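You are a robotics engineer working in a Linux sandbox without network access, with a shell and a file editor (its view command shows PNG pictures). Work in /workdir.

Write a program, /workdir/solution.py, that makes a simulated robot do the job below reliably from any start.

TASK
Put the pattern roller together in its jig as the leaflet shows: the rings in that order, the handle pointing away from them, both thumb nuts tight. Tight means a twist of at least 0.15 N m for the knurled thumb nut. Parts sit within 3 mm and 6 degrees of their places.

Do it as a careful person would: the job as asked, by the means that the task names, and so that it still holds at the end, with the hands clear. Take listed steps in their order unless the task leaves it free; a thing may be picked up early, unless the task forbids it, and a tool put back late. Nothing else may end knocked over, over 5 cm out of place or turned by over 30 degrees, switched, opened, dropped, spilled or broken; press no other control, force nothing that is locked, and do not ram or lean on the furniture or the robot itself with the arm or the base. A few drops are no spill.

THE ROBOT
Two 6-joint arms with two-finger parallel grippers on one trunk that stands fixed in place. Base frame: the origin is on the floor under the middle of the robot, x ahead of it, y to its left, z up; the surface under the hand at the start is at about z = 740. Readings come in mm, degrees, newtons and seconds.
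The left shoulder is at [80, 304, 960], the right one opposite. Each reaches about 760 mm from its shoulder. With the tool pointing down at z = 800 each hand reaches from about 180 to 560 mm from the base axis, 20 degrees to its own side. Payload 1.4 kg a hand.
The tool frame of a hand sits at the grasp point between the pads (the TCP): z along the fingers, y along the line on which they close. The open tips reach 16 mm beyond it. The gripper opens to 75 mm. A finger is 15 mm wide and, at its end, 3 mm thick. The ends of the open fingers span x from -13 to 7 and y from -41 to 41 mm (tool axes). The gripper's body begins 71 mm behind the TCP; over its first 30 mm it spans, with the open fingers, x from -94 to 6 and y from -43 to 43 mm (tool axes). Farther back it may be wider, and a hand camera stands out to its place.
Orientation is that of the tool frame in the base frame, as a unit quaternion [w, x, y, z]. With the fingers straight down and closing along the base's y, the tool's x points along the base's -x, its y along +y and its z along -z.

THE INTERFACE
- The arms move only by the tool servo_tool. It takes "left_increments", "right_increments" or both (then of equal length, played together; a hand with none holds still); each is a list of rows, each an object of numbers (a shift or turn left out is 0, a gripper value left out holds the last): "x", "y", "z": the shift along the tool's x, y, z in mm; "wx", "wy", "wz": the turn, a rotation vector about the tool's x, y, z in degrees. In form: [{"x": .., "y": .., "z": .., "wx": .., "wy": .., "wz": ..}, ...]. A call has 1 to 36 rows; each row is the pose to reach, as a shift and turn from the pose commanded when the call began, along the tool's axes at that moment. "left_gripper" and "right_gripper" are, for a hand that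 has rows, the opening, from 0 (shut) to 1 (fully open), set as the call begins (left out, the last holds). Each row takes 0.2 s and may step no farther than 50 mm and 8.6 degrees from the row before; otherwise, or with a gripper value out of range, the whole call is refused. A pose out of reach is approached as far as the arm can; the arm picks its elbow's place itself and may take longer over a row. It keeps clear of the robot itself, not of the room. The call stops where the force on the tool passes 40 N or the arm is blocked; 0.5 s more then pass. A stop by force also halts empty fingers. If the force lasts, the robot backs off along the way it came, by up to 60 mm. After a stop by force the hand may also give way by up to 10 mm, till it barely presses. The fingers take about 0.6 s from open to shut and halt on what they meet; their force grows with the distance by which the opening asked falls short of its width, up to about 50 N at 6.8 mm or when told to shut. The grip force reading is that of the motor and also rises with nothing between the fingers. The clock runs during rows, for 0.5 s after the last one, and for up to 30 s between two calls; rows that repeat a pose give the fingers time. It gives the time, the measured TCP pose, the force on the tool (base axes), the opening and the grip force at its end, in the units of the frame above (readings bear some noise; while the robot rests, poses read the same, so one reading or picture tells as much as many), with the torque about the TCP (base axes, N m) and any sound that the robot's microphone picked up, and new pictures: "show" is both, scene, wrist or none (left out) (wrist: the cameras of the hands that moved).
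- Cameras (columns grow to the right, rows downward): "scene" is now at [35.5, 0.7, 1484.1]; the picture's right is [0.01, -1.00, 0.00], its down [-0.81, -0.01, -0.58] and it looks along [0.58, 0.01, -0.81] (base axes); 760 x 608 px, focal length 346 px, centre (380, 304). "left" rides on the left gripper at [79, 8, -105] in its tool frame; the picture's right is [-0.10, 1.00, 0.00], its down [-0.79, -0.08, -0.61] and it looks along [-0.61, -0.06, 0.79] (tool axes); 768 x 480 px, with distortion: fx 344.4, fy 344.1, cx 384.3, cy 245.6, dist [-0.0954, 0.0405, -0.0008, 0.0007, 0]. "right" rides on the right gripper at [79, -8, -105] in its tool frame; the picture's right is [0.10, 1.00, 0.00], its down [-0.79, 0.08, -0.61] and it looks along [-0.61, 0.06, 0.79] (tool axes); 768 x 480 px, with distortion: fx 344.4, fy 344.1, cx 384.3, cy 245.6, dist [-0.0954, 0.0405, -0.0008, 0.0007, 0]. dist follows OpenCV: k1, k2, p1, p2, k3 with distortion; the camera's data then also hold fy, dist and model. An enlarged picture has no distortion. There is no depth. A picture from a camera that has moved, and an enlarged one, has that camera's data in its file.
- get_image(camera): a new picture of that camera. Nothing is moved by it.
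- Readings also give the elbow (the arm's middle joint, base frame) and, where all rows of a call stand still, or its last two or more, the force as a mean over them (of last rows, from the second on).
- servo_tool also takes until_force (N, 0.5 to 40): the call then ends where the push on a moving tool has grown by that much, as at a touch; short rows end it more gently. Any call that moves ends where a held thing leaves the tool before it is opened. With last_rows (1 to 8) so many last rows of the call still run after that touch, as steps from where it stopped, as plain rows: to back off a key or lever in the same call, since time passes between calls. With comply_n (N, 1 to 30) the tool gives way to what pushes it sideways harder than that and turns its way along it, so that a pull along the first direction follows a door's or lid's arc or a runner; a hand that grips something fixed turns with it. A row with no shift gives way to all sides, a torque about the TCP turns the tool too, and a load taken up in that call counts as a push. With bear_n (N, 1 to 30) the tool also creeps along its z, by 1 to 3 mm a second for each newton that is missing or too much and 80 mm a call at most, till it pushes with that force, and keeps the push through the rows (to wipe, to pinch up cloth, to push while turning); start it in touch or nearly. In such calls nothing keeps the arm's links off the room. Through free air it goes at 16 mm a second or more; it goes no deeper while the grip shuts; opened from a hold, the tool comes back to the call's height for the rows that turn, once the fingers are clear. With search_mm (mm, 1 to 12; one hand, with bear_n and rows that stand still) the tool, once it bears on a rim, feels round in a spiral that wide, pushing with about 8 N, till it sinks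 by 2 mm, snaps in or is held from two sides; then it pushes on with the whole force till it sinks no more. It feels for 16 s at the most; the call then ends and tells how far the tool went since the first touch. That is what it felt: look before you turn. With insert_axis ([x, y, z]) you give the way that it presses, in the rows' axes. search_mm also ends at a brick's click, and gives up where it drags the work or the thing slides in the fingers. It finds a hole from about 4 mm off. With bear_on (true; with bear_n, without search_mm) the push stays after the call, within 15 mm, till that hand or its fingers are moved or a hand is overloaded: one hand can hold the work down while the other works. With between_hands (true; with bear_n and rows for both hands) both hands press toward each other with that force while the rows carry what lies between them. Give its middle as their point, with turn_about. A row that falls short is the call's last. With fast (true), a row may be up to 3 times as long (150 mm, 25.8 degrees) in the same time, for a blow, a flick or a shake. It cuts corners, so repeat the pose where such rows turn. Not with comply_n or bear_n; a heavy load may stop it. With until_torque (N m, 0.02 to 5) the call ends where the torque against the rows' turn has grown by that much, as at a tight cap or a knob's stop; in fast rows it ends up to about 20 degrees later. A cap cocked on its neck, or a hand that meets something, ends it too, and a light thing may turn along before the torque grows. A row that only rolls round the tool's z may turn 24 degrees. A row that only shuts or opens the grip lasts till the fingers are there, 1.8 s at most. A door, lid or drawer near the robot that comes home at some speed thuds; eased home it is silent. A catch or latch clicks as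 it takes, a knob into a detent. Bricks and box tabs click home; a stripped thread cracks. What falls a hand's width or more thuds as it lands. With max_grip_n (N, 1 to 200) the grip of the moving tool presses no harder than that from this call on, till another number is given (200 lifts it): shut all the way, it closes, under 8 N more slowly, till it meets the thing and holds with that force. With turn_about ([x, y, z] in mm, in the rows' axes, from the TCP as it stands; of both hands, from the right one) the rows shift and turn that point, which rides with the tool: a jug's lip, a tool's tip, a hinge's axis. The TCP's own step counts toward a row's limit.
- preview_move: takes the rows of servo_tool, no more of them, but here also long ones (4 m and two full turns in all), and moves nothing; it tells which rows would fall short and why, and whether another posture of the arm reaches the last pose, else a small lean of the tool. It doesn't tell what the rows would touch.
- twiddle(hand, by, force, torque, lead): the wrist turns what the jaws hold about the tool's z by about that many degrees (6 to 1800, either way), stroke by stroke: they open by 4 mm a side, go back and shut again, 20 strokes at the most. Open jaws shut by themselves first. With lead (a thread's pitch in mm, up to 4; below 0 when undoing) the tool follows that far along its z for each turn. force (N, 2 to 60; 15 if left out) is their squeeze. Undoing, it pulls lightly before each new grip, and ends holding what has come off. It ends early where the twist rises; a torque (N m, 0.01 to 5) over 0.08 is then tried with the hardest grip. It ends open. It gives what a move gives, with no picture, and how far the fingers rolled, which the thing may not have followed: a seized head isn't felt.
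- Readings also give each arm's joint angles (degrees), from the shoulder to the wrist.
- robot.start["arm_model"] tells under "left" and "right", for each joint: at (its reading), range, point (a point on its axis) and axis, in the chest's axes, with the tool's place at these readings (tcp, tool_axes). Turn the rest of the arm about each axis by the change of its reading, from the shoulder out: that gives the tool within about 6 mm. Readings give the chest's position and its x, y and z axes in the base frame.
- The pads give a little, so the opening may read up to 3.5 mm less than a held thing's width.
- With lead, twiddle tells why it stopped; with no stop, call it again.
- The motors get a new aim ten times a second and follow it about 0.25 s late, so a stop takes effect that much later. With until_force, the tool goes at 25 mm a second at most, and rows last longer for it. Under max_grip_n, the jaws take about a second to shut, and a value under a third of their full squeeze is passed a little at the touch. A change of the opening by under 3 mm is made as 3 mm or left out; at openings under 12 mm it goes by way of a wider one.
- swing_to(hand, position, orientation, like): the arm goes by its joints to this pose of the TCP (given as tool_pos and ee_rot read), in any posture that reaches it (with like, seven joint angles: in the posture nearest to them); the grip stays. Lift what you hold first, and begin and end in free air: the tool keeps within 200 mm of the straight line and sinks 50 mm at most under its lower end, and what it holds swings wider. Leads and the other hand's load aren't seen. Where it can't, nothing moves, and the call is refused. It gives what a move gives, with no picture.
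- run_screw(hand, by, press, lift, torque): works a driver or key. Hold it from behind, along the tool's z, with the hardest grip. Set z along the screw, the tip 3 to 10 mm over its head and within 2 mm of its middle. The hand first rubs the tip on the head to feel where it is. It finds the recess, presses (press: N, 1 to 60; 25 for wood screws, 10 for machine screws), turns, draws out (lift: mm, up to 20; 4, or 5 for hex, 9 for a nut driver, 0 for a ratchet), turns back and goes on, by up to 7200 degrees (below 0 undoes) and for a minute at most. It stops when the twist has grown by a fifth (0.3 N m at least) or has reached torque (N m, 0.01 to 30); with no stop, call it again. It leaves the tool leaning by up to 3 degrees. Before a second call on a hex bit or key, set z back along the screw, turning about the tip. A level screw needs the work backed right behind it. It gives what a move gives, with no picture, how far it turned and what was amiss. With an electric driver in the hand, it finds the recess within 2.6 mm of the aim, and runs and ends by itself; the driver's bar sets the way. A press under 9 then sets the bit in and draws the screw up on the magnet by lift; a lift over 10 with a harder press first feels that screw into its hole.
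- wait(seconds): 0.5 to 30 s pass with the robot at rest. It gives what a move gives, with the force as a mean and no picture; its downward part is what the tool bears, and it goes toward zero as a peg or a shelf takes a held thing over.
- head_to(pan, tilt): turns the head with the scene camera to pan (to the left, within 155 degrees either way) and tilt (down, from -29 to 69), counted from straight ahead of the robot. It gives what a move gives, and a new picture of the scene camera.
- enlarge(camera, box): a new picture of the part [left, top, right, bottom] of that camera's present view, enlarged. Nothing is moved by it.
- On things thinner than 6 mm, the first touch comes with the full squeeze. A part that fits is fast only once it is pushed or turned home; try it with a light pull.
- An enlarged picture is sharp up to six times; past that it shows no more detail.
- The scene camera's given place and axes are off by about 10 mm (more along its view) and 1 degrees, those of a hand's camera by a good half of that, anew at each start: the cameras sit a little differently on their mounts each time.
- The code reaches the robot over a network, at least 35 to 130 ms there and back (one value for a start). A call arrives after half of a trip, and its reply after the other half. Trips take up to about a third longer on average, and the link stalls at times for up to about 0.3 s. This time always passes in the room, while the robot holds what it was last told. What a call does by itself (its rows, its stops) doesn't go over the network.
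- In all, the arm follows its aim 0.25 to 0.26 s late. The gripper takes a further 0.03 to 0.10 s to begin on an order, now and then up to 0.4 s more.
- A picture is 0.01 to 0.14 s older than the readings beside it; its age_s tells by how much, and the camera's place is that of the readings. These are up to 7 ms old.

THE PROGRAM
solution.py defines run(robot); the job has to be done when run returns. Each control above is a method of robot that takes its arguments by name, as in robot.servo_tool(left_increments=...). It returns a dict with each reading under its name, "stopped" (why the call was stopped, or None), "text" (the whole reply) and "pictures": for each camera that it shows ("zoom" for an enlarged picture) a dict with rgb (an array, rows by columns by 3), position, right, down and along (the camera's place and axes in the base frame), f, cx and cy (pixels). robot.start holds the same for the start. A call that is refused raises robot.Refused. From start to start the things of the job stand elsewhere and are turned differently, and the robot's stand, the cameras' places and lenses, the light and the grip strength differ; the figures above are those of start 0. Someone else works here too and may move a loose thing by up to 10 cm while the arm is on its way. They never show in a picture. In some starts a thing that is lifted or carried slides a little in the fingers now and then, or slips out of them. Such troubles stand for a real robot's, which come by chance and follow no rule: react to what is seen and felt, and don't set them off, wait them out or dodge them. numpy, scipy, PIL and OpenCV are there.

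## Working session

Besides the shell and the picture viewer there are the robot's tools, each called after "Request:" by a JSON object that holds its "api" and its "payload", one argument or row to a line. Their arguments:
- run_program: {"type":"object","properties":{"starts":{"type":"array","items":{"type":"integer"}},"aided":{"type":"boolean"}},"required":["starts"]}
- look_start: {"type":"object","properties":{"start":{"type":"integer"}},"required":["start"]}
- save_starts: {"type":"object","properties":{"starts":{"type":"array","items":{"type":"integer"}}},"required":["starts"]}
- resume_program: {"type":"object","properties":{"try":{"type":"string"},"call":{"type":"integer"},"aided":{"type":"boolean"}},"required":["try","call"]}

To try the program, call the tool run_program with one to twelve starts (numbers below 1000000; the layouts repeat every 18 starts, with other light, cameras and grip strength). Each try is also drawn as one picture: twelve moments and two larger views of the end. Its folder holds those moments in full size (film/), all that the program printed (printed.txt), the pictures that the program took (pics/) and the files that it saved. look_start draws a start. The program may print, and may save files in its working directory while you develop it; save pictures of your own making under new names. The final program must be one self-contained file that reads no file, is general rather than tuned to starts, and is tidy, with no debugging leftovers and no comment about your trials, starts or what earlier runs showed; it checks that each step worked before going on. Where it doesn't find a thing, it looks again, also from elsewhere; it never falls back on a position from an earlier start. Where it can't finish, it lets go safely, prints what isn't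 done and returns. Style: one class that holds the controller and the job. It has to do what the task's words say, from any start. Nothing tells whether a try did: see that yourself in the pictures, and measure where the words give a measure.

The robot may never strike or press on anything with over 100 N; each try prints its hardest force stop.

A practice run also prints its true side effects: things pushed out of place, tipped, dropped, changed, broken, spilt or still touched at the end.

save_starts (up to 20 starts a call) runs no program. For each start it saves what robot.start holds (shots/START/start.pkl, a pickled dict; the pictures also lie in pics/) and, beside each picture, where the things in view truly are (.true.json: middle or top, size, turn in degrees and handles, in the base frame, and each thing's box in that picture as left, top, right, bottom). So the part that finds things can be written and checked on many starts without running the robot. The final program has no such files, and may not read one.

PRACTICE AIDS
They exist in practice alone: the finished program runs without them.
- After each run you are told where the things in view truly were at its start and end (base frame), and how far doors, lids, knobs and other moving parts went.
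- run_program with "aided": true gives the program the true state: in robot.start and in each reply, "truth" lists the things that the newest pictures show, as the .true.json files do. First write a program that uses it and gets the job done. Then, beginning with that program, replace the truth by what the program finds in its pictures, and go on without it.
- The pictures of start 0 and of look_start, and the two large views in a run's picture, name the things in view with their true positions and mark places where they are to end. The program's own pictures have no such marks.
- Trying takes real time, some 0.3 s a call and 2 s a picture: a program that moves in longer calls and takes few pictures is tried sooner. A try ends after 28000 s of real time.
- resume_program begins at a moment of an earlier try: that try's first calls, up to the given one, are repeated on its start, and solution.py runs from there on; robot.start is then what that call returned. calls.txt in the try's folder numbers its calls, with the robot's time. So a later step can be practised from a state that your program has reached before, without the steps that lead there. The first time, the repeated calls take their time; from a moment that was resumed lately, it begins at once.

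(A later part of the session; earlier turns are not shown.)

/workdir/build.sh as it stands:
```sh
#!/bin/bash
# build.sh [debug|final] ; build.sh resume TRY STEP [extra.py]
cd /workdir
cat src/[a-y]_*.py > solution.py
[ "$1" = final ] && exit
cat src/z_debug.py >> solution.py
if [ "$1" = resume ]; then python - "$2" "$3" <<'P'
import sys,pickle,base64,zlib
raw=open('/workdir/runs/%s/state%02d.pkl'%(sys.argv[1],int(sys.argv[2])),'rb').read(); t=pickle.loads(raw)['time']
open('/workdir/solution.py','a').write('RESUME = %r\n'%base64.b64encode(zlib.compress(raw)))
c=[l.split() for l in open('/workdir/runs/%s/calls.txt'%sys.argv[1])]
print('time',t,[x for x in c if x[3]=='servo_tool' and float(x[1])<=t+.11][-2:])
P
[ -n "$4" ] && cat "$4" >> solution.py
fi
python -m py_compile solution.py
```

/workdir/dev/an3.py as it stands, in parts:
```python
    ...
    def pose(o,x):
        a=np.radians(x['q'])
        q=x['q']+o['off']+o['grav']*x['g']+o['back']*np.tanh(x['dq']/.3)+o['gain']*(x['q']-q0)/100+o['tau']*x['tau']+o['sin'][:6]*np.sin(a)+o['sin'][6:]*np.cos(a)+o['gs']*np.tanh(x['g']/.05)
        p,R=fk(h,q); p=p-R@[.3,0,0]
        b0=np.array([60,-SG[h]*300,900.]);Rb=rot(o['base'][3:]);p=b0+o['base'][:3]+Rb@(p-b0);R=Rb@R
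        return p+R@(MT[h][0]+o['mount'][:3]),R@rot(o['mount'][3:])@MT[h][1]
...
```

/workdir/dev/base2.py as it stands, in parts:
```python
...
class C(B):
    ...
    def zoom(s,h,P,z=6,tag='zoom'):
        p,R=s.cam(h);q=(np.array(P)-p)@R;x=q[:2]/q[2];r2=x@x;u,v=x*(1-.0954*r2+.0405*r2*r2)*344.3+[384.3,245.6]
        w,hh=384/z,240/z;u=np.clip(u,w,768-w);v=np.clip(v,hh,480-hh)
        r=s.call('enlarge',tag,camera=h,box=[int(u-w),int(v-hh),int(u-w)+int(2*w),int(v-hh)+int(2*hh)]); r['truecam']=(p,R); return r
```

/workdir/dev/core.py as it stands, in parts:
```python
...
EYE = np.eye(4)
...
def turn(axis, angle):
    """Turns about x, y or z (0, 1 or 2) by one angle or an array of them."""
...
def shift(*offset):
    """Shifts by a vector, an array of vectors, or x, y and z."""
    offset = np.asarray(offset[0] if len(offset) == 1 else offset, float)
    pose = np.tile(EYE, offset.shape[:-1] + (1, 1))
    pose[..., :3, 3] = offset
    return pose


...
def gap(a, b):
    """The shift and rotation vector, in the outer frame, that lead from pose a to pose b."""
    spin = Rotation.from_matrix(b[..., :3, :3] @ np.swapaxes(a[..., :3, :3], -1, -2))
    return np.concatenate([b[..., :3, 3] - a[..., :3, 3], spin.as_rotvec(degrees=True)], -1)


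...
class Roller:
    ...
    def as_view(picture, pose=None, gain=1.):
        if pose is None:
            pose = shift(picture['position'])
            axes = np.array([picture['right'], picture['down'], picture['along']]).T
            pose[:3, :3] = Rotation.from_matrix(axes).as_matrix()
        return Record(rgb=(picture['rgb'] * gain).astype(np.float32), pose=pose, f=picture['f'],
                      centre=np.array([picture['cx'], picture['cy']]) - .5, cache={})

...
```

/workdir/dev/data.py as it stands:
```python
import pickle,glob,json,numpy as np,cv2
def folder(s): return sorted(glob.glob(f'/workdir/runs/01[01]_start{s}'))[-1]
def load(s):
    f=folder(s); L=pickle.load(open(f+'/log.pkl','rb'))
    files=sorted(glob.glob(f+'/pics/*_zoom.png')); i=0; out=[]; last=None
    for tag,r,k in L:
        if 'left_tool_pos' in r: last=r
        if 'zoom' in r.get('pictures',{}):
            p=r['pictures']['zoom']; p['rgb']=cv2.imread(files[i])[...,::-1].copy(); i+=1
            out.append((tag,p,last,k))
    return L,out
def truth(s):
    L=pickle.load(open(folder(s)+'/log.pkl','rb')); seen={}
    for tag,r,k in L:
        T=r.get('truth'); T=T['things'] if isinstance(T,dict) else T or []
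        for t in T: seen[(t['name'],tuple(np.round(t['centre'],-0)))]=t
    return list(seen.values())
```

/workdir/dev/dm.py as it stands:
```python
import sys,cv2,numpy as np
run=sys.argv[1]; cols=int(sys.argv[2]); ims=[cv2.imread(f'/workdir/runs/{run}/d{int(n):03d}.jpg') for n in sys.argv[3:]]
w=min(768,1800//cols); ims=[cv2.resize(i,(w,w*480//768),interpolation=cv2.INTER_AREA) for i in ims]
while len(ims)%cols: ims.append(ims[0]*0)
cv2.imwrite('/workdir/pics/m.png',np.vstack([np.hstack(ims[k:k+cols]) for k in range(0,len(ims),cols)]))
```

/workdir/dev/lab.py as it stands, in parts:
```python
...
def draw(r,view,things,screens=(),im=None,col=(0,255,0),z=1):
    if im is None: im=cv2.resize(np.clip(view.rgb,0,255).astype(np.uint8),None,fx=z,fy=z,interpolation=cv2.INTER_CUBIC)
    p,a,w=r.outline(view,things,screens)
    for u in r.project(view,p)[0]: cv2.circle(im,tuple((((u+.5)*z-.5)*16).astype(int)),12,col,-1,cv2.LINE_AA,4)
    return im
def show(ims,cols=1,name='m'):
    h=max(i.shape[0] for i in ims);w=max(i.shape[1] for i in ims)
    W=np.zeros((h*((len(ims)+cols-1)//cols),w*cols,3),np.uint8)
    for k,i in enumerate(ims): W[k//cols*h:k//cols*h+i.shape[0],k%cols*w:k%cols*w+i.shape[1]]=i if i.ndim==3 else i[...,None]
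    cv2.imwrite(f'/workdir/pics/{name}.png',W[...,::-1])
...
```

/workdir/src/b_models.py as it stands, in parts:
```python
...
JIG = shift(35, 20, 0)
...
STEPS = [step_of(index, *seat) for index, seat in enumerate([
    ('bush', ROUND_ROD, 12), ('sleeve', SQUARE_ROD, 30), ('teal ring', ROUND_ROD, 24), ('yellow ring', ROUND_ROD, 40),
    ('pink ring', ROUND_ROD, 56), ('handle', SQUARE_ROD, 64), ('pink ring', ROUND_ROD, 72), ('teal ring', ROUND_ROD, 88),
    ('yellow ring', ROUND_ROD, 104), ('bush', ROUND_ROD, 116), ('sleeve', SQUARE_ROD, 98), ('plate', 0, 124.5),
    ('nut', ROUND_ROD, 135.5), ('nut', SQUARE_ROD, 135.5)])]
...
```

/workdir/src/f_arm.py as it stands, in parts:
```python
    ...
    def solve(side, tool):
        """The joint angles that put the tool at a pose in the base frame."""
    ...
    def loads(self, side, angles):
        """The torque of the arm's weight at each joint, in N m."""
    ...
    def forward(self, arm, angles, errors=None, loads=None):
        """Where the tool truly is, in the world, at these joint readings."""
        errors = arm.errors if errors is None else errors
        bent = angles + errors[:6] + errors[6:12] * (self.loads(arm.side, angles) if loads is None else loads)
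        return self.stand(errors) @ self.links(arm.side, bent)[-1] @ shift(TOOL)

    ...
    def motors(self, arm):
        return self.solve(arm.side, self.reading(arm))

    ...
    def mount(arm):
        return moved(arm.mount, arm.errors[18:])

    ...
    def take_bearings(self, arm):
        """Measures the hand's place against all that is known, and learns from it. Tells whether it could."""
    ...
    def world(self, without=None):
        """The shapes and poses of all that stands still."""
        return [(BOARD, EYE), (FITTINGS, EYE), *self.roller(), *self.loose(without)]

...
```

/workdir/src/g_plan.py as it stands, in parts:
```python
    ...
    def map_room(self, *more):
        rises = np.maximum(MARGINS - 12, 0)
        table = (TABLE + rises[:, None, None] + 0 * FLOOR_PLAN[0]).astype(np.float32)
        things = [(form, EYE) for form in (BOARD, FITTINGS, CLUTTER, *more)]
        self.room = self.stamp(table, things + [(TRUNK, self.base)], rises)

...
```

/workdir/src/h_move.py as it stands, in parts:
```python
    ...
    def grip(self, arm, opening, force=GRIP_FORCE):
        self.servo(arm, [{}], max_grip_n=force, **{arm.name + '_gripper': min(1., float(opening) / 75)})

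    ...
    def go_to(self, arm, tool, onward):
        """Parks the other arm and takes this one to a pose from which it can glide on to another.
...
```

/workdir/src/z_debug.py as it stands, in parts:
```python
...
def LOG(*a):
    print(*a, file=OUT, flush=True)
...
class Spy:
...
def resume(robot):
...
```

```bash
cd /workdir && grep -v "travel" runs/021_start5/out.txt | cut -c1-230 | sed 's/  */ /g'; tail -1 runs/021_start5/calls.txt
```

```text
===== step 12 nut time 642.8 real 910 
 plan nut left q0.93 open 39 [ 97.5 -84.8 17.4] h-110 l45 r0 
 647.4 take_bearings: left True off [-8.1 1. -0.7 -0.1 0.2 -0.3] bias [-7.7 2.4 0.8 0. 0.1 -0.2] [48 82]
 647.4 inspect: nut [ 96.4 -87.9 7.1] ax[-0. -0.] yaw0.2 moved [ 0.4 1.2 -0. 0. 0. -0. ] #1 TRUE [ 96. -89. 7.] t0 y-69.0 [80]
 651.0 inspect: nut [ 96.9 -89.1 7.1] ax[-0. -0.] yaw0.2 moved [ 0.5 -1.2 -0. -0. 0. -0. ] #2 TRUE [ 96. -89. 7.] t0 y-69.0 [82]
 656.1 check_hold: slid [-0.5 -0.1 0.4 0.1] w 22.9 F [-1. 2. -1.] #3 TRUE [ 95. -89. 29.] t0 y-69.0 [83]
 656.1 pick: True [80 82 83]
 659.3 take_bearings: left True off [ 7.2 -2.8 -1.4 -0.1 0.1 0.3] bias [ 0.1 -0.2 -0.4 -0.1 0.2 0.1] [84]
 659.3 check_aim: [ 7.1 20.4 156.5] ax[ 0.4 -0.2] yaw10.4 corr [-0.2 -0.2 -0.8] slid [-0.1 0.1 0.1 0. ] F [ 4. -1. 1.] #4 TRUE [ 7. 21. 158.] t0 y-59.0 [79 69]
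 661.1 check_aim: [ 0.7 25.9 153.3] ax[0.3 0. ] yaw10.0 corr [ 0.1 0.1 -0.1] slid [ 0. -0.1 -0. 0. ] F [ 3. -2. -1.] #5 TRUE [ 0. 26. 154.] t0 y-59.0 [82 73]
 662.6 check_aim: [ -0.1 25.3 152.6] ax[-0.2 0. ] yaw10.0 corr [-0.8 -0.1 0.3] slid [ 0. -0. -0. -0.] F [ 6. -2. -0.] #6 TRUE [ 0. 24. 153.] t1 y-59.0 [81 75]
 664.8 check_hold: SINK [ -1. 22.8 146. ] ax[-0.6 0.3] yaw10.0 slid [-1.2 -0.1 1.7 -0.2] w 22.9 F [-0. 0. 1.] #7 TRUE [ 0. 24. 147.] t1 y-59.0 [85]
 666.2 check_hold: SINK [ -0.6 23.6 144.1] ax[-0.4 0.3] yaw9.7 slid [-0. -0.1 0. -0. ] w 22.9 F [ 1. -1. 1.] #8 TRUE [ 0. 26. 145.] t1 y-59.0 [81]
 release at [ 35.9 51. 154.7] h-100 l45 r1 [ 34.4 43.6 144.1] ax[-0.4 0.3] yaw9.7
 669.4 find_on_rod: 7.476755593501764 score 0.61 at seat 0.16 median 0.26 #9 TRUE [ 0. 25. 142.] t0 y-60.0 [41]
 669.4 plan_strokes: q2.02 left lean 10 [ 30. -90.] 
 676.4 take_bearings: left True off [ 0.5 1. 0.4 0.3 -0.5 0.1] bias [-0.1 0.8 0.3 -0. -0.1 -0. ] [88]
 676.4 find_on_rod: 6.076957268268245 score 0.81 at seat 0.26 median 0.66 #10 TRUE [ 0. 25. 142.] t0 y-60.0 [84]
 676.4 sight_nut: height 6.08 [88 92 84]
 693.8 stroke: (15, 0.12, 5.0) None | at [ 0.1 26. 144.1] h-90 l10 r0 T [-4. -9. 6.] F [-1. 0. -3.] w 23.2 None TRUE [ 0. 0. 71.] t0 y-91.0 | TRUE [ 0. 0. 71.] t0 y-91.0 
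 709.3 stroke: (15, 0.12, 5.0) None | at [ 0.3 25.8 144.4] h-90 l10 r0 T [1. 3. 6.] F [ 7. -3. 1.] w 22.0 None TRUE [ 0. 0. 71.] t0 y-91.0 | TRUE [ 0. 0. 71.] t0 y-91.0 
 723.9 stroke: (15, 0.12, 5.0) None | at [ 0.7 26. 144.5] h-90 l10 r0 T [0. 5. 2.] F [ 4. -2. 2.] w 23.2 None TRUE [ 0. 0. 71.] t0 y-91.0 | TRUE [ 0. 0. 71.] t0 y-91.0 
 723.9 take_bearings: left True off [-0.1 -0.5 0.6 0. 0.2 0.2] bias [ 0.2 0.5 0.1 -0.1 0. 0. ] [90]
 723.9 find_on_rod: 5.308871187485323 score 0.74 at seat 0.22 median 0.44 #11 TRUE [ 0. 25. 141.] t0 y-53.0 [76]
 723.9 sight_nut: height 5.31 [90 92 76]
 739.3 stroke: (15, 0.12, 5.0) None | at [ 0.4 25.1 143.9] h-89 l9 r1 T [-1. -1. 3.] F [ 3. -2. -1.] w 23.0 None TRUE [ 0. 0. 71.] t0 y-91.0 | TRUE [ 0. 0. 71.] t0 y-91.0 
 754.8 stroke: (15, 0.12, 5.0) None | at [ 1. 24.9 143.5] h-90 l10 r-0 T [-5. 0. 2.] F [-2. 2. -1.] w 22.0 None TRUE [ 0. 0. 71.] t0 y-91.0 | TRUE [ 0. 0. 71.] t0 y-91.0 
 768.9 stroke: (15, 0.12, 5.0) None | at [ 0.9 24.6 144.4] h-90 l10 r0 T [-3. 0. 5.] F [ 2. -1. -0.] w 23.2 None TRUE [ 0. 0. 71.] t0 y-91.0 | TRUE [ 0. 0. 71.] t0 y-91.0 
 768.9 take_bearings: left True off [-0.1 0.6 0.2 -0.2 0. -0.1] bias [ 0.6 0.5 -0.3 0. 0. 0.1] [89]
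 768.9 find_on_rod: 4.2707983072050695 score 0.73 at seat 0.31 median 0.37 #12 TRUE [ 0. 25. 140.] t0 y-51.0 [86]
 768.9 sight_nut: height 4.27 [89 92 86]
 784.1 stroke: (15, 0.12, 5.0) None | at [ 1.4 25.7 143.4] h-90 l10 r0 T [ 1. -2. 4.] F [-2. 2. 0.] w 22.9 None TRUE [ 0. 0. 71.] t0 y-91.0 | TRUE [ 0. 0. 71.] t0 y-91.0 
 788.2 reach: miss [-1.1 0.8 -0.9 -0.1 0. -0.1] 
 802.0 stroke: (15, 0.12, 5.0) None | at [ 1.2 25.1 143.1] h-89 l10 r0 T [3. 0. 5.] F [ 4. -2. -0.] w 22.0 None TRUE [ 0. 0. 71.] t0 y-91.0 | TRUE [ 0. 0. 71.] t0 y-91.0 
 817.5 stroke: (15, 0.12, 5.0) None | at [ 1.7 25.1 143.2] h-89 l10 r0 T [-4. -9. 8.] F [-3. 2. -0.] w 23.2 None TRUE [ 0. 0. 71.] t0 y-91.0 | TRUE [ 0. 0. 71.] t0 y-91.0 
 817.5 take_bearings: left True off [-0.2 0.3 0. -0.2 -0. -0.1] bias [ 0.5 0.6 -0.5 0. 0. 0.2] [90]
 817.5 find_on_rod: 3.287559859455655 score 0.76 at seat 0.62 median 0.52 #13 TRUE [ 0. 25. 139.] t0 y-48.0 [89]
 817.5 sight_nut: height 3.29 [90 93 89]
 833.7 stroke: (15, 0.12, 5.0) None | at [ 1.1 25.8 140.9] h-89 l10 r0 T [-2. 0. 4.] F [ 2. -0. 1.] w 22.0 None TRUE [ 0. 0. 71.] t0 y-91.0 | TRUE [ 0. 0. 71.] t0 y-91.0 
 848.8 stroke: (15, 0.12, 5.0) None | at [ 0.6 25.4 141.6] h-90 l10 r-0 T [-2. -6. 5.] F [ 2. -0. -0.] w 23.0 None TRUE [ 0. 0. 71.] t0 y-91.0 | TRUE [ 0. 0. 71.] t0 y-91.0 
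 863.7 stroke: (15, 0.12, 5.0) None | at [ 0.8 26.6 141.3] h-89 l10 r0 T [ 2. -8. 6.] F [-2. 3. -0.] w 23.0 None TRUE [ 0. 0. 71.] t0 y-91.0 | TRUE [ 0. 0. 71.] t0 y-91.0 
 863.7 take_bearings: left True off [-0.5 -0.2 0.3 -0.2 -0.1 -0.3] bias [ 0.3 0.2 -0.5 -0. -0.1 -0. ] [89]
 863.7 find_on_rod: 0.5530738711890137 score 0.72 at seat 0.72 median 0.20 #14 TRUE [ 0. 25. 138.] t0 y-36.0 [44]
 863.7 sight_nut: height 0.55 [89 91 44]
 880.2 stroke: (15, 0.12, 5.0) None | at [ 1.1 25.7 138.8] h-90 l10 r0 T [-1. -1. 4.] F [1. 0. 1.] w 22.0 None TRUE [ 0. 0. 71.] t0 y-91.0 | TRUE [ 0. 0. 71.] t0 y-91.0 
 894.6 stroke: (15, 0.12, 5.0) None | at [ 0.7 24.1 139.1] h-90 l10 r0 T [-1. 2. 6.] F [-3. 2. 0.] w 23.0 None TRUE [ 0. 0. 71.] t0 y-91.0 | TRUE [ 0. 0. 71.] t0 y-91.0 
 908.8 stroke: (15, 0.12, 5.0) None | at [ 1.4 25.9 139.5] h-90 l10 r0 T [-7. -4. 3.] F [ 3. -1. -1.] w 22.0 None TRUE [ 0. 0. 71.] t0 y-91.0 | TRUE [ 0. 0. 71.] t0 y-91.0 
 908.8 take_bearings: left True off [-0.4 0.5 0.7 -0.1 -0. -0.2] bias [ 0.2 0.3 -0.2 -0. -0.1 0. ] [88]
 908.8 find_on_rod: 1.2162615426432808 score 0.73 at seat 0.71 median 0.28 #15 TRUE [ 0. 25. 137.] t0 y-22.0 [83]
 908.8 sight_nut: height 1.22 [88 91 83]
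 924.2 stroke: (15, 0.12, 5.0) None | at [ 0.9 25.5 139.5] h-90 l10 r0 T [11. 7. 4.] F [ 6. -4. 1.] w 23.0 None TRUE [ 0. 0. 71.] t0 y-91.0 | TRUE [ 0. 0. 71.] t0 y-91.0 
 938.2 stroke: (15, 0.12, 5.0) None | at [ 1.1 24.5 140.1] h-89 l10 r-0 T [2. 2. 3.] F [ 2. -1. 1.] w 23.0 None TRUE [ 0. 0. 71.] t0 y-91.0 | TRUE [ 0. 0. 71.] t0 y-91.0 
 952.9 stroke: (15, 0.12, 5.0) None | at [ 0.6 25.6 139.8] h-90 l10 r0 T [2. 5. 4.] F [-2. 2. 2.] w 21.8 None TRUE [ 0. 0. 71.] t0 y-91.0 | TRUE [ 0. 0. 71.] t0 y-91.0 
 952.9 take_bearings: left True off [-0.4 0.2 0.1 -0.1 0. -0.2] bias [ 0. 0.1 -0.6 0.2 0. 0. ] [89]
 952.9 find_on_rod: 0.17510202517715356 score 0.72 at seat 0.72 median 0.22 #16 TRUE [ 0. 25. 136.] t0 y-21.0 [86]
 952.9 sight_nut: height 0.18 [89 89 86]
 969.1 stroke: (15, 0.12, 5.0) None | at [ 0.8 24.1 138.4] h-89 l10 r-0 T [3. 1. 3.] F [ 2. -2. 3.] w 22.7 None TRUE [ 0. 0. 71.] t0 y-91.0 | TRUE [ 0. 0. 71.] t0 y-91.0 
 973.2 reach: miss [ 0. -0.5 -1.5 -0.2 0. -0.3] 
 978.4 stroke: (15, 0.12, 5.0) 7.5 | at [ 0.8 25.4 139.3] h23 l10 r0 T [-3. -3. -6.] F [-4. 2. 0.] w 22.9 stopped in row 3 (left hand): the torque grew by the amount asked; the commanded pose is now the measured one TRUE [ 0. 
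 978.4 take_bearings: left True off [ 0.5 0.6 1.1 -0.5 0.1 -0.3] bias [ 0.7 0.6 -0.1 -0. 0.1 0. ] [88]
 978.4 find_on_rod: 0.19317065539706846 score 0.74 at seat 0.74 median 0.22 #17 TRUE [ 0. 25. 136.] t0 y-123.0 [88]
 978.4 sight_nut: height 0.19 [88 95 88]
 988.0 stroke: (45, 0.25, 1.2) 7.5 | at [ -0.1 24. 139. ] h22 l10 r-0 T [-14. -2. 1.] F [ 3. -1. 2.] w 21.8 stopped in row 11 (left hand): the torque grew by the amount asked; the commanded pose is now the measured one TRUE 
===== step 13 nut time 989.4 real 2596 TRUE [ 0. 0. 71.] t0 y-91.0
 plan nut left q0.68 open 39 [ 92.4 -28.5 18.6] h61 l-35 r-0 
 996.5 take_bearings: left True off [-11.2 2.6 -0.2 0.4 0.2 -0.5] bias [-9.9 3.3 -0.2 0. 0.3 0.1] [32 70 69]
 996.5 inspect: nut [ 91. -31.4 7.1] ax[0. 0.] yaw0.6 moved [ 0.1 -0.2 0. -0. 0. -0. ] #18 TRUE [ 91. -31. 7.] t0 y-126.0 [95]
 999.5 inspect: nut [ 91.7 -31.4 7.1] ax[-0. -0.] yaw0.6 moved [ 0.7 -0.1 -0. 0. -0. 0. ] #19 TRUE [ 91. -31. 7.] t0 y-126.0 [90]
1006.6 check_hold: slid [-2.6 -0.2 1.8 -1.3] w 22.9 F [ 6. -2. -1.] #20 TRUE [ 92. -31. 30.] t0 y-126.0 [85]
1006.6 pick: True [95 90 85]
1006.6 allowed: NO 
1006.6 go_to: NO 
1011.0 take_bearings: left True off [ 9.5 -2.7 -0.7 -0.2 -0.1 -0.1] bias [ 0.2 0.4 -0.6 -0.1 0.2 0. ] [92]
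1011.0 check_aim: [ 8.9 -27.3 157. ] ax[ 1.4 -0.3] yaw10.1 corr [-0. -0.3 0.1] slid [ 0.1 0.2 -0.1 0.5] F [ 4. -1. 0.] #21 TRUE [ 8. -27. 157.] t1 y-117.0 [94 95]
1013.1 check_aim: [ 0.9 -25.7 151.2] ax[-0.6 -0.4] yaw10.5 corr [ 0.6 -0.3 -0.8] slid [-0.1 -0.1 -0. -0.9] F [ 3. -1. -2.] #22 TRUE [ 0. -25. 152.] t1 y-117.0 [ 94 100]
1014.3 check_aim: [ 0.9 -25.9 153.2] ax[-0.7 0.1] yaw9.9 corr [ 1. -0.1 -0.2] slid [-0. -0. -0. -0.1] F [-6. 2. -0.] #23 TRUE [ 0. -26. 154.] t1 y-118.0 [91 99]
1015.5 check_aim: [ 0.3 -25.6 152.4] ax[-0.3 -0.6] yaw10.0 corr [ 1.2 0.2 -0.7] slid [-0. 0. -0.1 -0.7] F [-4. 2. 0.] #24 TRUE [ -1. -25. 154.] t1 y-117.0 [ 93 100]
1017.9 check_hold: SINK [ -0. -25.2 146.9] ax[-0.3 0.2] yaw10.2 slid [-0. -0.1 0.1 -0. ] w 22.9 F [-0. 0. 2.] #25 TRUE [ -2. -26. 149.] t2 y-117.0 [90]
1019.3 check_aim: [ -0.3 -25.9 154.2] ax[0.9 1. ] yaw10.1 corr [0.1 0.2 0. ] slid [0.1 0.1 0. 1.1] F [ 5. -1. -0.] #26 TRUE [ -1. -26. 154.] t2 y-117.0 [94 98]
1020.5 check_aim: [ -0.1 -25.4 151.9] ax[1.2 0.5] yaw10.1 corr [ 0.5 0.1 -0.4] slid [0.1 0. 0.1 0.7] F [ 4. -1. -1.] #27 TRUE [ -1. -25. 153.] t1 y-117.0 [94 94]
1022.8 check_hold: SINK [ -0.2 -25. 145.4] ax[ 0.2 -0.6] yaw10.0 slid [-0. 0. -0. -0.6] w 22.9 F [-1. 0. 1.] #28 TRUE [ -1. -25. 147.] t1 y-117.0 [88]
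1024.0 check_hold: SINK [ 0.8 -24.3 142.2] ax[-2.6 0.7] yaw10.1 slid [-0.1 -0.3 0.1 -0. ] w 22.9 F [2. 0. 1.] #29 TRUE [ 0. -24. 143.] t1 y-117.0 [90]
 release at [ 36. -2. 156.6] h70 l-36 r-1 [ 35.8 -4.3 142.2] ax[-2.6 0.7] yaw10.1
1027.2 find_on_rod: 2.9210045694391624 score 0.90 at seat 0.89 median 0.88 #30 TRUE [ 0. -25. 142.] t0 y-118.0 [71]
1027.2 plan_strokes: q2.03 left lean 15 [ 20. -100.] 
1032.2 take_bearings: left True off [-1.1 -1.2 0.9 -0. -0.2 -0.6] bias [-0.3 -0.7 -0.1 0. 0. -0.1] [88]
1032.2 find_on_rod: 5.083151306961014 score 0.78 at seat 0.31 median 0.39 #31 TRUE [ 0. -25. 142.] t0 y-118.0 [38]
1032.2 sight_nut: height 5.08 [ 88 100 38]
1049.2 stroke: (15, 0.12, 5.0) None | at [ 0.8 -24.3 144.2] h-100 l15 r0 T [-12. -10. 2.] F [-4. 3. -4.] w 23.2 None TRUE [ 0. 1. 71.] t1 y-90.0 | TRUE [ 0. 0. 71.] t0 y-90.0 
1065.2 stroke: (15, 0.12, 5.0) None | at [ 0.4 -26.1 143.1] h-100 l15 r0 T [ 6. -1. 6.] F [-3. 2. -0.] w 22.0 None TRUE [ 0. 0. 71.] t0 y-91.0 | TRUE [ 0. 0. 71.] t0 y-91.0 
1078.4 stroke: (15, 0.12, 5.0) None | at [ 0.7 -24.8 143.4] h-100 l15 r0 T [ -2. -13. 9.] F [-4. 3. -1.] w 23.0 None TRUE [ 0. 1. 71.] t1 y-91.0 | TRUE [ 0. 0. 71.] t0 y-91.0 
1078.4 take_bearings: left True off [ 0.3 1.5 0.7 0.1 0.2 -0.1] bias [0.4 0.6 0.4 0. 0.1 0. ] [89]
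1078.4 find_on_rod: 5.300840453258928 score 0.75 at seat 0.19 median 0.37 #32 TRUE [ 0. -25. 141.] t0 y-108.0 [88]
1078.4 sight_nut: height 5.30 [89 99 88]
1094.0 stroke: (15, 0.12, 5.0) None | at [ 1.1 -24.8 143.9] h-100 l15 r0 T [ 6. -4. 6.] F [ 3. -2. 1.] w 23.0 None TRUE [ 0. 0. 71.] t0 y-91.0 | TRUE [ 0. 0. 71.] t0 y-91.0 
1111.7 stroke: (15, 0.12, 5.0) None | at [ 0.5 -24.9 143. ] h-100 l15 r0 T [ 9. 3. -2.] F [ 5. -4. 1.] w 22.0 None TRUE [ 0. 0. 71.] t0 y-91.0 | TRUE [ 0. 0. 71.] t0 y-91.0 
1129.2 stroke: (15, 0.12, 5.0) None | at [ 0.7 -24.6 143.7] h-100 l15 r0 T [14. 10. 8.] F [ 4. -2. 3.] w 23.2 None TRUE [ 0. 0. 71.] t0 y-91.0 | TRUE [ 0. 0. 71.] t0 y-91.0 
1129.2 take_bearings: left True off [-0.8 0. -0.1 0.2 0. -0.8] bias [ 0.2 0.6 0.1 0. 0. -0.1] [84]
1129.2 find_on_rod: 3.136449240369757 score 0.78 at seat 0.21 median 0.27 #33 TRUE [ 0. -25. 140.] t0 y-107.0 [40]
1129.2 sight_nut: height 3.14 [84 99 40]
1144.8 stroke: (15, 0.12, 5.0) None | at [ 0.8 -23.6 140.6] h-100 l15 r0 T [-11. -4. 3.] F [-4. 3. 0.] w 22.0 None TRUE [ 0. 0. 71.] t0 y-91.0 | TRUE [ 0. 0. 71.] t0 y-91.0 
1160.7 stroke: (15, 0.12, 5.0) None | at [ 1.7 -24.9 141.3] h-100 l15 r0 T [-1. -7. 3.] F [-5. 3. -0.] w 23.0 None TRUE [ 0. 0. 71.] t0 y-91.0 | TRUE [ 0. 0. 71.] t0 y-91.0 
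1175.6 stroke: (15, 0.12, 5.0) None | at [ 0.6 -24.7 141.2] h-100 l15 r0 T [13. 1. 5.] F [ 2. -2. 1.] w 23.0 None TRUE [ 0. 0. 71.] t0 y-91.0 | TRUE [ 0. 0. 71.] t0 y-91.0 
1175.6 take_bearings: left True off [-0.4 -0.2 0.6 0.2 0.1 -0.6] bias [ 0.4 0.5 0.4 -0. -0. -0. ] [88]
1175.6 find_on_rod: 1.577810480489262 score 0.78 at seat 0.36 median 0.36 #34 TRUE [ 0. -25. 139.] t0 y-91.0 [37]
1175.6 sight_nut: height 1.58 [ 88 100 37]
1194.8 stroke: (15, 0.12, 5.0) None | at [ 1.3 -24.2 140. ] h-100 l15 r0 T [-3. -1. 6.] F [ 4. -3. 0.] w 22.0 None TRUE [ 0. 0. 71.] t0 y-91.0 | TRUE [ 0. 0. 71.] t0 y-91.0 
1208.6 stroke: (15, 0.12, 5.0) None | at [ 1.2 -23.9 139.4] h-99 l14 r0 T [ 5. -4. 6.] F [-4. 2. -1.] w 23.2 None TRUE [ 0. 0. 71.] t0 y-91.0 | TRUE [ 0. 0. 71.] t0 y-91.0 
1224.5 stroke: (15, 0.12, 5.0) None | at [ 0.1 -23.9 139.9] h-100 l15 r1 T [-2. -7. 6.] F [-3. 2. -0.] w 22.0 None TRUE [ 0. 0. 71.] t0 y-91.0 | TRUE [ 0. 0. 71.] t0 y-91.0 
1224.5 take_bearings: left True off [-0.5 0.4 -0.4 0.2 0. -0.5] bias [ 0.5 0.9 -0.1 -0. -0.1 0. ] [87]
1224.5 find_on_rod: 2.383847223280725 score 0.72 at seat 0.68 median 0.39 #35 TRUE [ 0. -25. 138.] t0 y-78.0 [87]
1224.5 sight_nut: height 2.38 [87 99 87]
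1239.3 stroke: (15, 0.12, 5.0) None | at [ 1.8 -24.3 140.9] h-100 l15 r0 T [ -2. -13. 6.] F [-2. 2. 0.] w 23.2 None TRUE [ 0. 0. 71.] t0 y-91.0 | TRUE [ 0. 0. 71.] t0 y-91.0 
1256.2 stroke: (15, 0.12, 5.0) None | at [ 0.9 -24.2 140.9] h-99 l15 r0 T [ 0. -8. 6.] F [-4. 3. -1.] w 23.0 None TRUE [ 0. 0. 71.] t0 y-91.0 | TRUE [ 0. 0. 71.] t0 y-91.0 
1270.3 stroke: (15, 0.12, 5.0) None | at [ 1.3 -22.2 140.5] h-100 l14 r0 T [ 9. -9. 2.] F [ 6. -4. -1.] w 22.0 None TRUE [ 0. 1. 72.] t1 y-90.0 | TRUE [ 0. 0. 71.] t0 y-90.0 
1270.3 take_bearings: left True off [-0.9 -0.2 0.5 0.2 0.3 -0.6] bias [ 0.3 0.7 0.4 -0. 0. 0. ] [86]
1270.3 find_on_rod: 0.22790288085789712 score 0.74 at seat 0.74 median 0.23 #36 TRUE [ 0. -25. 137.] t0 y-76.0 [45]
1270.3 sight_nut: height 0.23 [ 86 100 45]
1284.9 stroke: (15, 0.12, 5.0) None | at [ 0.9 -24.8 138.3] h-100 l15 r0 T [ -7. -10. 4.] F [-3. 3. -0.] w 23.2 None TRUE [ 0. 0. 71.] t0 y-91.0 | TRUE [ 0. 0. 71.] t0 y-91.0 
1301.4 stroke: (15, 0.12, 5.0) None | at [ 0.6 -25.3 137.8] h-100 l15 r0 T [ 2. -2. 5.] F [-3. 1. -0.] w 22.0 None TRUE [ 0. 0. 71.] t0 y-91.0 | TRUE [ 0. 0. 71.] t0 y-91.0 
1316.1 stroke: (15, 0.12, 5.0) None | at [ 1.6 -23.8 138.5] h-100 l14 r-0 T [ 7. -5. 6.] F [ 6. -5. 1.] w 23.2 None TRUE [ 0. 0. 71.] t0 y-91.0 | TRUE [ 0. 0. 71.] t0 y-91.0 
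1316.1 take_bearings: left True off [-0.8 -0.3 0.1 0.2 0.2 -0.6] bias [ 0.1 0.4 0.2 -0. 0.1 -0.1] [88]
1316.1 find_on_rod: 0.4328973417989914 score 0.74 at seat 0.74 median 0.26 #37 TRUE [ 0. -25. 136.] t0 y-63.0 [88]
1316.1 sight_nut: height 0.43 [ 88 100 88]
1331.6 stroke: (15, 0.12, 5.0) 72.5 | at [ 1.8 -27.4 138. ] h-53 l15 r0 T [-8. 0. -7.] F [ 2. -1. 2.] w 21.8 stopped in row 16 (left hand): the torque grew by the amount asked; the commanded pose is now the measured one TRUE [ 
1331.6 take_bearings: left True off [ 0.3 0.6 0.7 0.2 0.1 -0.4] bias [ 1.1 1. 0.7 -0. 0. 0.1] [90]
1331.6 find_on_rod: 0.2991433162477506 score 0.74 at seat 0.74 median 0.28 #38 TRUE [ 0. -25. 136.] t0 y-120.0 [90]
1331.6 sight_nut: height 0.30 [90 99 90]
1344.3 stroke: (45, 0.25, 1.2) 12.5 | at [ -1.1 -25.2 138.3] h7 l15 r-0 T [-7. -6. 0.] F [ 0. 0. -1.] w 22.9 stopped in row 15 (left hand): the torque grew by the amount asked; the commanded pose is now the measured one TRUE [ 0
real 4800
921 1350.1 s servo_tool
```

```bash
cd /workdir; uptime; ls -l --time-style=+%T runs/021_start5/*.jpg | awk '{print $6,$7}' | sed 's/runs.*\///' | paste -sd' '; sed -n '640,665p' runs/021_start5/calls.txt; cat runs/021_start5/printed.txt
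```

```text
 03:36:33 up 16:34,  0 users,  load average: 0.00, 0.00, 0.00
02:28:15 d001.jpg 02:28:18 d002.jpg 02:28:29 d003.jpg 02:28:36 d004.jpg 02:28:39 d005.jpg 02:28:42 d006.jpg 02:28:47 d007.jpg 02:28:53 d008.jpg 02:29:00 d009.jpg 02:29:07 d010.jpg 02:32:53 d011.jpg 02:36:39 d012.jpg 02:40:19 d013.jpg 02:44:08 d014.jpg 02:48:10 d015.jpg 02:52:03 d016.jpg 02:54:39 d017.jpg 02:56:23 d018.jpg 02:56:25 d019.jpg 02:56:38 d020.jpg 02:56:48 d021.jpg 02:56:50 d022.jpg 02:56:52 d023.jpg 02:56:55 d024.jpg 02:57:05 d025.jpg 02:57:10 d026.jpg 02:57:13 d027.jpg 02:57:21 d028.jpg 02:57:33 d029.jpg 02:57:42 d030.jpg 02:57:48 d031.jpg 03:02:53 d032.jpg 03:08:44 d033.jpg 03:13:29 d034.jpg 03:19:03 d035.jpg 03:24:09 d036.jpg 03:29:43 d037.jpg 03:31:34 d038.jpg
640 734.3 s servo_tool
641 735.1 s servo_tool
642 739.3 s servo_tool
643 740.4 s servo_tool
644 742.0 s servo_tool
645 749.8 s servo_tool
646 750.6 s servo_tool
647 754.8 s servo_tool
648 755.8 s servo_tool
649 757.3 s servo_tool
650 763.9 s servo_tool
651 764.7 s servo_tool
652 768.9 s servo_tool
653 769.0 s enlarge
654 769.3 s enlarge
655 771.0 s servo_tool
656 778.9 s servo_tool
657 779.9 s servo_tool
658 784.1 s servo_tool
659 785.1 s servo_tool
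660 786.1 s servo_tool
661 787.1 s servo_tool
662 788.2 s servo_tool
663 789.6 s servo_tool
664 797.0 s servo_tool
665 797.8 s servo_tool
```

```bash
cd /workdir && python dev/dm.py 021_start5 3 9 14 17 30 33 38 && python - <<'E'
import cv2
im=cv2.imread('/workdir/pics/m.png'); cv2.imwrite('/workdir/pics/m.png',cv2.resize(im,None,fx=.7,fy=.7,interpolation=cv2.INTER_AREA))
E
```

```text
(no output)
```

View /workdir/pics/m.png

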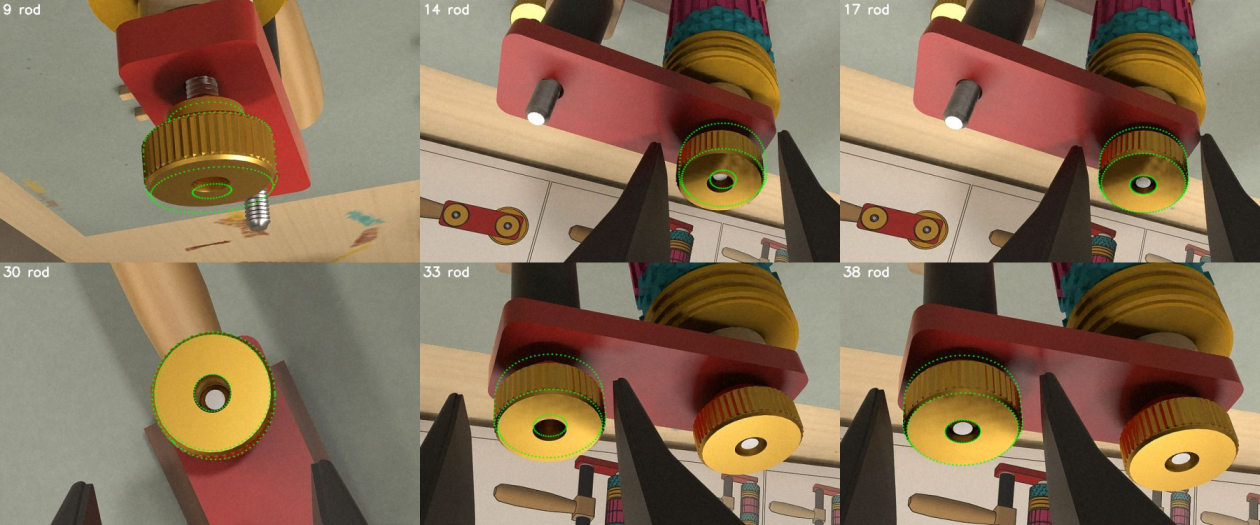

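```bash
cd /workdir && for d in runs/010_* runs/011_* runs/014_*; do echo $d $(ls -l --time-style=+%T $d/pics | awk 'NR>1{print $6}' | sort | sed -n '1p;$p' | paste -sd' ') $(ls -l --time-style=+%T $d/*.pkl $d/*.jpg 2>/dev/null | awk '{print $6}' | sort | sed -n '1p;$p' | paste -sd' '); done; nproc; free -g | head -2
```

```text
runs/010_start18 00:00:00 00:00:00 21:17:07 21:17:07
runs/010_start19 00:00:00 00:00:00 21:17:18 21:17:18
runs/010_start20 00:00:00 00:00:00 21:16:51 21:16:51
runs/010_start21 00:00:00 00:00:00 21:17:09 21:17:09
runs/010_start22 00:00:00 00:00:00 21:17:07 21:17:07
runs/010_start23 00:00:00 00:00:00 21:16:48 21:16:48
runs/010_start24 00:00:00 00:00:00 21:16:50 21:16:50
runs/010_start25 00:00:00 00:00:00
runs/010_start26 00:00:00 00:00:00 21:17:06 21:17:06
runs/011_start25 00:00:00 00:00:00 21:19:23 21:19:23
runs/011_start27 00:00:00 00:00:00 21:18:50 21:18:50
runs/011_start28 00:00:00 00:00:00 21:19:07 21:19:07
runs/011_start29 00:00:00 00:00:00 21:19:24 21:19:24
runs/011_start30 00:00:00 00:00:00 21:18:50 21:18:50
runs/011_start31 00:00:00 00:00:00 21:19:12 21:19:12
runs/011_start32 00:00:00 00:00:00 21:19:08 21:19:08
runs/011_start33 00:00:00 00:00:00 21:19:16 21:19:16
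runs/011_start34 00:00:00 00:00:00 21:18:58 21:18:58
runs/011_start35 00:00:00 00:00:00 21:18:58 21:18:58
runs/014_start2 00:00:00 00:00:00 22:57:14 22:59:38
runs/014_start5 00:00:00 00:00:00 22:57:14 22:59:40
2
               total        used        free      shared  buff/cache   available
Mem:               3           0           3           0           0           3
```

```bash
cd /workdir && ls runs/021_start5/pics | head -8; cat > dev/rs.py <<'E'
from lab import *
import pickle,json
def state(run,step):
    s=pickle.load(open('/workdir/runs/%s/state%02d.pkl'%(run,step),'rb'))
    r=Roller.__new__(Roller); r.dice,r.frame,r.shunned=np.random.default_rng(0),JIG,[]
    r.base,r.parts,r.seated,r.arms=s['base'],s['parts'],STEPS[:s['seated']],[Record(**a) for a in s['arms']]
    r.map_room(s['leaflet']); r.leaflet=s['leaflet']; return r
def picture(r,arm,path):
    j=json.load(open(path+'.json')); j['rgb']=cv2.imread(path+'.png')[...,::-1].copy()
    v=r.as_view(j); T=v.pose@inv(arm.mount); q=r.solve(arm.side,T)
    v.pose=r.forward(arm,q)@r.mount(arm); return v,q
E
cat > dev/t24.py <<'E'
from rs import *
r=state('020_start5',12); arm=r.arms[0]
print(arm.errors)
fs=sorted(glob.glob('/workdir/runs/021_start5/pics/*zoom.png')); ims=[]
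for f in fs:
    v,q=picture(r,arm,f[:-4])
    if v.f<400:
        print(f[-14:],q,r.loads(arm.side,q),v.pose[:3,3])
        if v.pose[2,3]<200: ims.append(draw(r,v,r.world()))
show(ims,2)
for q,c,w in arm.sights: print(q,gap(r.forward(arm,q)@r.mount(arm),c)[:3])
E
cd dev && python t24.py
```

```text
638_zoom.json
638_zoom.png
639_zoom.json
639_zoom.png
643_zoom.json
643_zoom.png
647_zoom.json
647_zoom.png
[ -0.15  -0.24  -0.18   5.35   3.22  -0.74   0.     0.04   0.03   0.3    1.28   1.19  22.61  -3.91 -15.91   0.47  -0.58   0.    -6.71  -0.13   8.43   0.41   0.     0.4 ]
s/638_zoom.png [ 28.07  59.87  57.49  48.33  41.56 -76.35] [-0.   12.55  5.27  0.34  0.38  0.  ] [155.96  58.23  71.56]
s/651_zoom.png [ 20.53  24.64  91.53  47.39  42.27 -72.77] [-0.    8.85  5.34  0.39  0.38  0.  ] [ 71.36 162.96 185.75]
s/668_zoom.png [31.83 30.67 74.23 64.61 95.1  63.05] [-0.    9.63  5.34  0.27 -0.02 -0.  ] [-49.68   5.53 262.19]
s/686_zoom.png [31.37 32.28 77.64 60.47 94.71 62.76] [-0.    9.78  5.29  0.25 -0.02 -0.  ] [-45.83   6.5  237.56]
s/704_zoom.png [31.39 31.62 78.97 59.27 94.5  62.34] [-0.    9.71  5.29  0.26 -0.01 -0.  ] [-47.7    7.71 236.12]
s/725_zoom.png [31.44 31.52 79.28 59.26 94.57 62.17] [-0.    9.69  5.29  0.26 -0.01 -0.  ] [-48.88   8.46 235.51]
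s/744_zoom.png [31.44 31.85 79.18 59.09 94.75 62.18] [-0.    9.72  5.28  0.26 -0.02 -0.  ] [-47.88   8.11 233.46]
s/762_zoom.png [31.27 31.89 78.98 59.34 94.84 62.05] [-0.    9.73  5.28  0.25 -0.02 -0.  ] [-47.12   9.2  234.04]
s/779_zoom.png [31.41 32.09 79.06 59.1  94.57 62.46] [-0.    9.75  5.28  0.25 -0.01 -0.  ] [-47.22   7.28 232.77]
s/793_zoom.png [31.39 31.52 80.2  57.9  94.52 62.25] [-0.    9.69  5.29  0.27 -0.01 -0.  ] [-48.02   8.13 231.21]
s/806_zoom.png [18.17 69.01 46.45 67.21 51.94 77.07] [-0.   12.75  4.89 -0.07  0.37 -0.  ] [ 96.29  -2.56 182.67]
s/822_zoom.png [20.6  37.12 80.33 56.84 49.88 92.44] [-0.   10.15  5.07  0.14  0.38 -0.  ] [ 36.42  -5.75 292.62]
s/847_zoom.png [39.41 35.53 67.68 63.88 98.78 59.76] [-0.   10.29  5.4   0.34 -0.05 -0.  ] [-65.63 -32.17 249.61]
s/866_zoom.png [38.7  36.36 70.79 59.99 98.59 58.69] [-0.   10.38  5.39  0.33 -0.05 -0.  ] [-60.57 -28.8  230.38]
s/886_zoom.png [39.27 36.93 69.83 60.12 99.13 59.14] [-0.   10.46  5.4   0.34 -0.06 -0.  ] [-60.49 -33.42 229.58]
s/907_zoom.png [39.17 36.89 70.56 59.54 99.09 59.09] [-0.   10.45  5.4   0.34 -0.06 -0.  ] [-60.48 -32.52 226.82]
s/926_zoom.png [38.95 37.   71.13 59.57 98.65 58.91] [-0.   10.44  5.37  0.32 -0.05 -0.  ] [-61.33 -30.48 224.72]
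s/946_zoom.png [39.2  36.86 70.7  59.54 98.85 59.22] [-0.   10.44  5.39  0.33 -0.06 -0.  ] [-61.19 -32.84 226.75]
s/964_zoom.png [39.22 36.85 71.2  58.84 98.9  59.21] [-0.   10.44  5.39  0.34 -0.06 -0.  ] [-60.95 -33.14 224.43]
s/972_zoom.png [38.95 36.98 71.02 59.25 98.99 59.11] [-0.   10.45  5.38  0.33 -0.06 -0.  ] [-59.83 -31.32 224.46]
[ 38.31   4.33 101.3   63.35  89.04  -3.25] [ 0.22 -0.51 -0.  ]
[17.16 17.06 98.35 61.98 69.16 95.54] [ 0.36  0.76 -0.64]
[-26.42 -25.94 129.03  63.9   62.64 -63.84] [ 0.09 -0.19  0.24]
[ 72.12  21.92  87.85  55.93 116.93  61.21] [-0.79 -0.18  0.32]
[ 46.73  15.48 123.06  35.81 106.11  88.5 ] [-0.24  0.34  0.32]
[33.69 21.55 90.92 42.45 91.47 15.08] [0.7  0.18 0.27]
[ 62.46  52.63  57.79  62.81  65.87 -84.08] [-0.55  0.47 -0.01]
[ 36.1   33.78  68.02  63.32  68.42 -60.75] [ 0.33  1.52 -0.7 ]
[  0.53  30.96 101.24  22.64  86.82   2.43] [-0.6 -0.5 -0.2]
[ 30.83  26.61  82.32  55.67  69.16 -55.61] [-0.96 -1.31  0.05]
[ 28.3   -3.79 144.66  33.8  106.3   89.19] [ 0.39  0.02 -0.29]
[ 30.54  27.16  81.64  57.79  67.47 -66.06] [-0.48 -0.03 -0.13]
[ 14.13  25.04 110.03  20.1   91.19  14.44] [-0.02 -0.29  0.41]
[ 30.86  26.49  83.23  54.56  69.06 -55.75] [-0.11 -0.27 -0.51]
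[ 33.76  -0.75 141.79  32.62  66.03 -84.55] [-0.02 -0.69 -0.07]
[ 34.16  -6.27 146.6   25.7   67.57 -62.67] [ 0.01 -0.73 -0.43]
[ 30.39  27.64  81.04  58.38  67.32 -66.71] [-0.05  0.3  -0.18]
[ -7.5   -4.47 145.06  32.61 106.86  84.41] [ 0.08 -0.72  0.36]
[34.72 22.81 89.14 45.72 98.46 34.56] [ 0.31  0.05 -0.03]
[22.48 37.07 90.03 40.78 92.87 44.08] [0.29 0.42 0.42]
[ 34.09  30.98  75.97  59.4   80.6  -33.58] [ 0.57 -0.28  0.02]
[ 56.41  50.72  65.83  35.83  73.68 -26.49] [0.14 0.45 0.8 ]
[ 32.15  26.26  83.55  50.6   65.27 -53.14] [-0.06  0.83 -0.15]
```

View /workdir/pics/m.png

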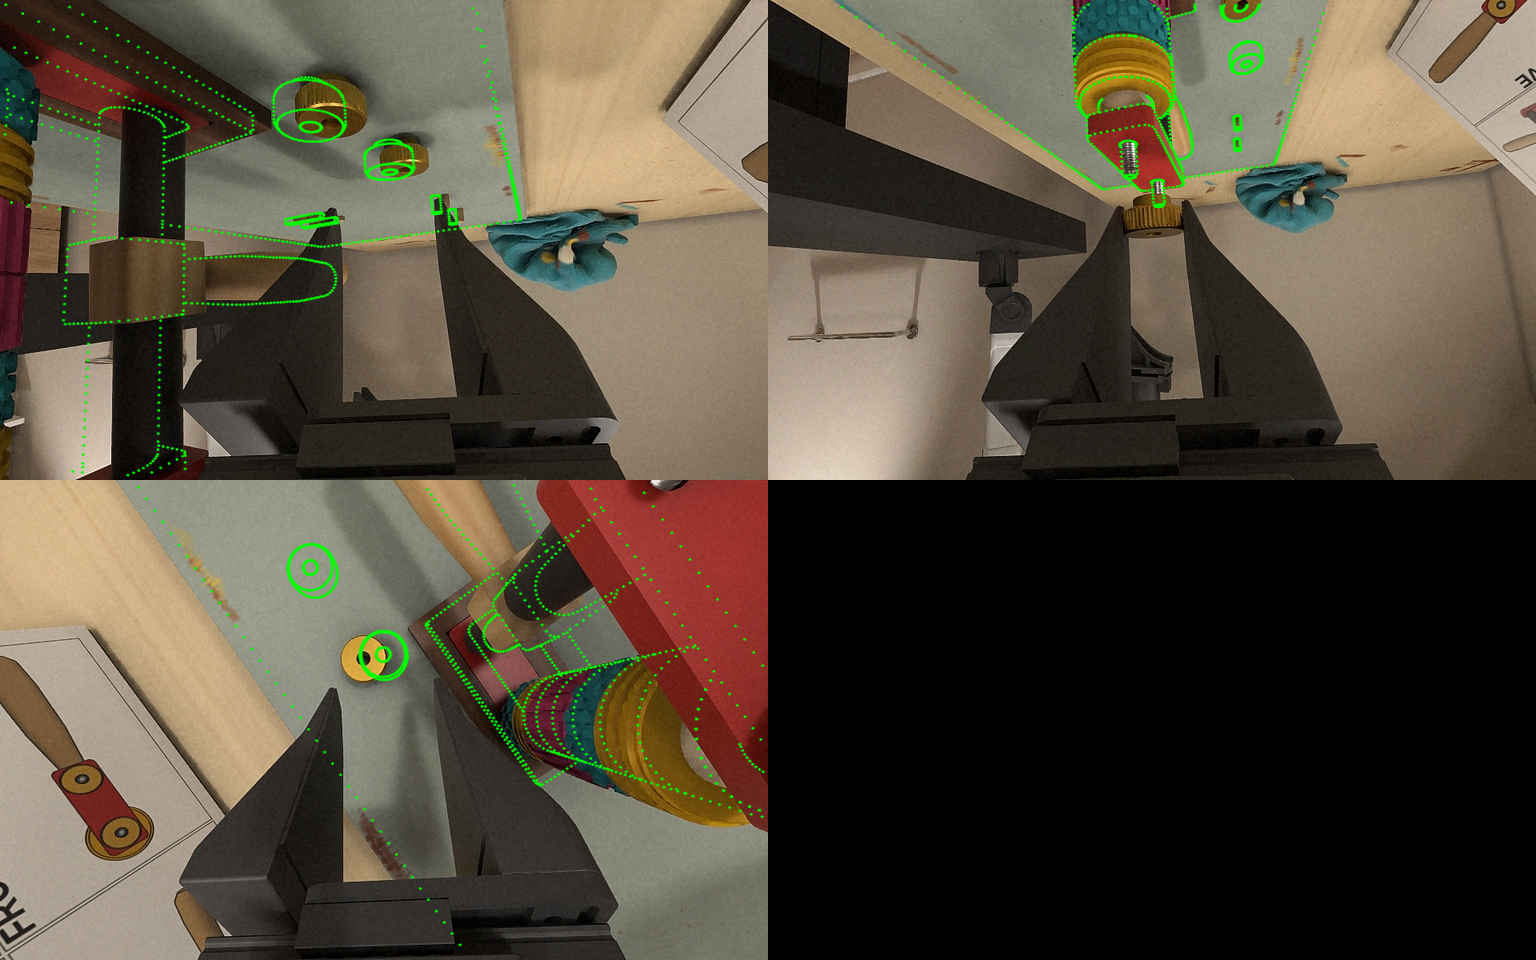

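```bash
cd /workdir && cat > dev/x7.py <<'E'
def run(robot):
    self = resume(Spy(robot)); arm = self.arms[0]; self.calibrate = lambda arm: None
    self.grip(arm, 40)
    for x, y, z, h, l in [(0,-100,110,-20,15),(60,-100,110,-20,10),(90,-100,110,-20,5),(110,-100,110,-20,0),(125,-100,110,-20,0),(110,-100,110,-20,0),(90,-100,110,-20,5),(60,-100,110,-20,10),(130,250,90,0,0),(160,250,90,0,-10),(175,250,90,0,-15),(130,250,90,0,0),(-60,-240,110,-60,5),(-60,-270,110,-60,0)]:
        T = shift(x, y, z) @ turn(2, h) @ turn(1, 180 - l); arm.bias = EYE
        if not self.go_to(arm, T, T): continue
        self.take_bearings(arm)
        LOG('   q', self.motors(arm), 'read', np.array(self.state['left_joint angles']), 'chest', self.state['chest position'], np.array(self.state['chest axes']).ravel(), 'elbow', self.state['left_elbow'], 'F', self.state['left_wrist_force'])
E
./build.sh resume 020_start5 0 dev/x7.py
```

```text
time 61.4 [['29', '57.6', 's', 'servo_tool'], ['31', '61.4', 's', 'servo_tool']]
```

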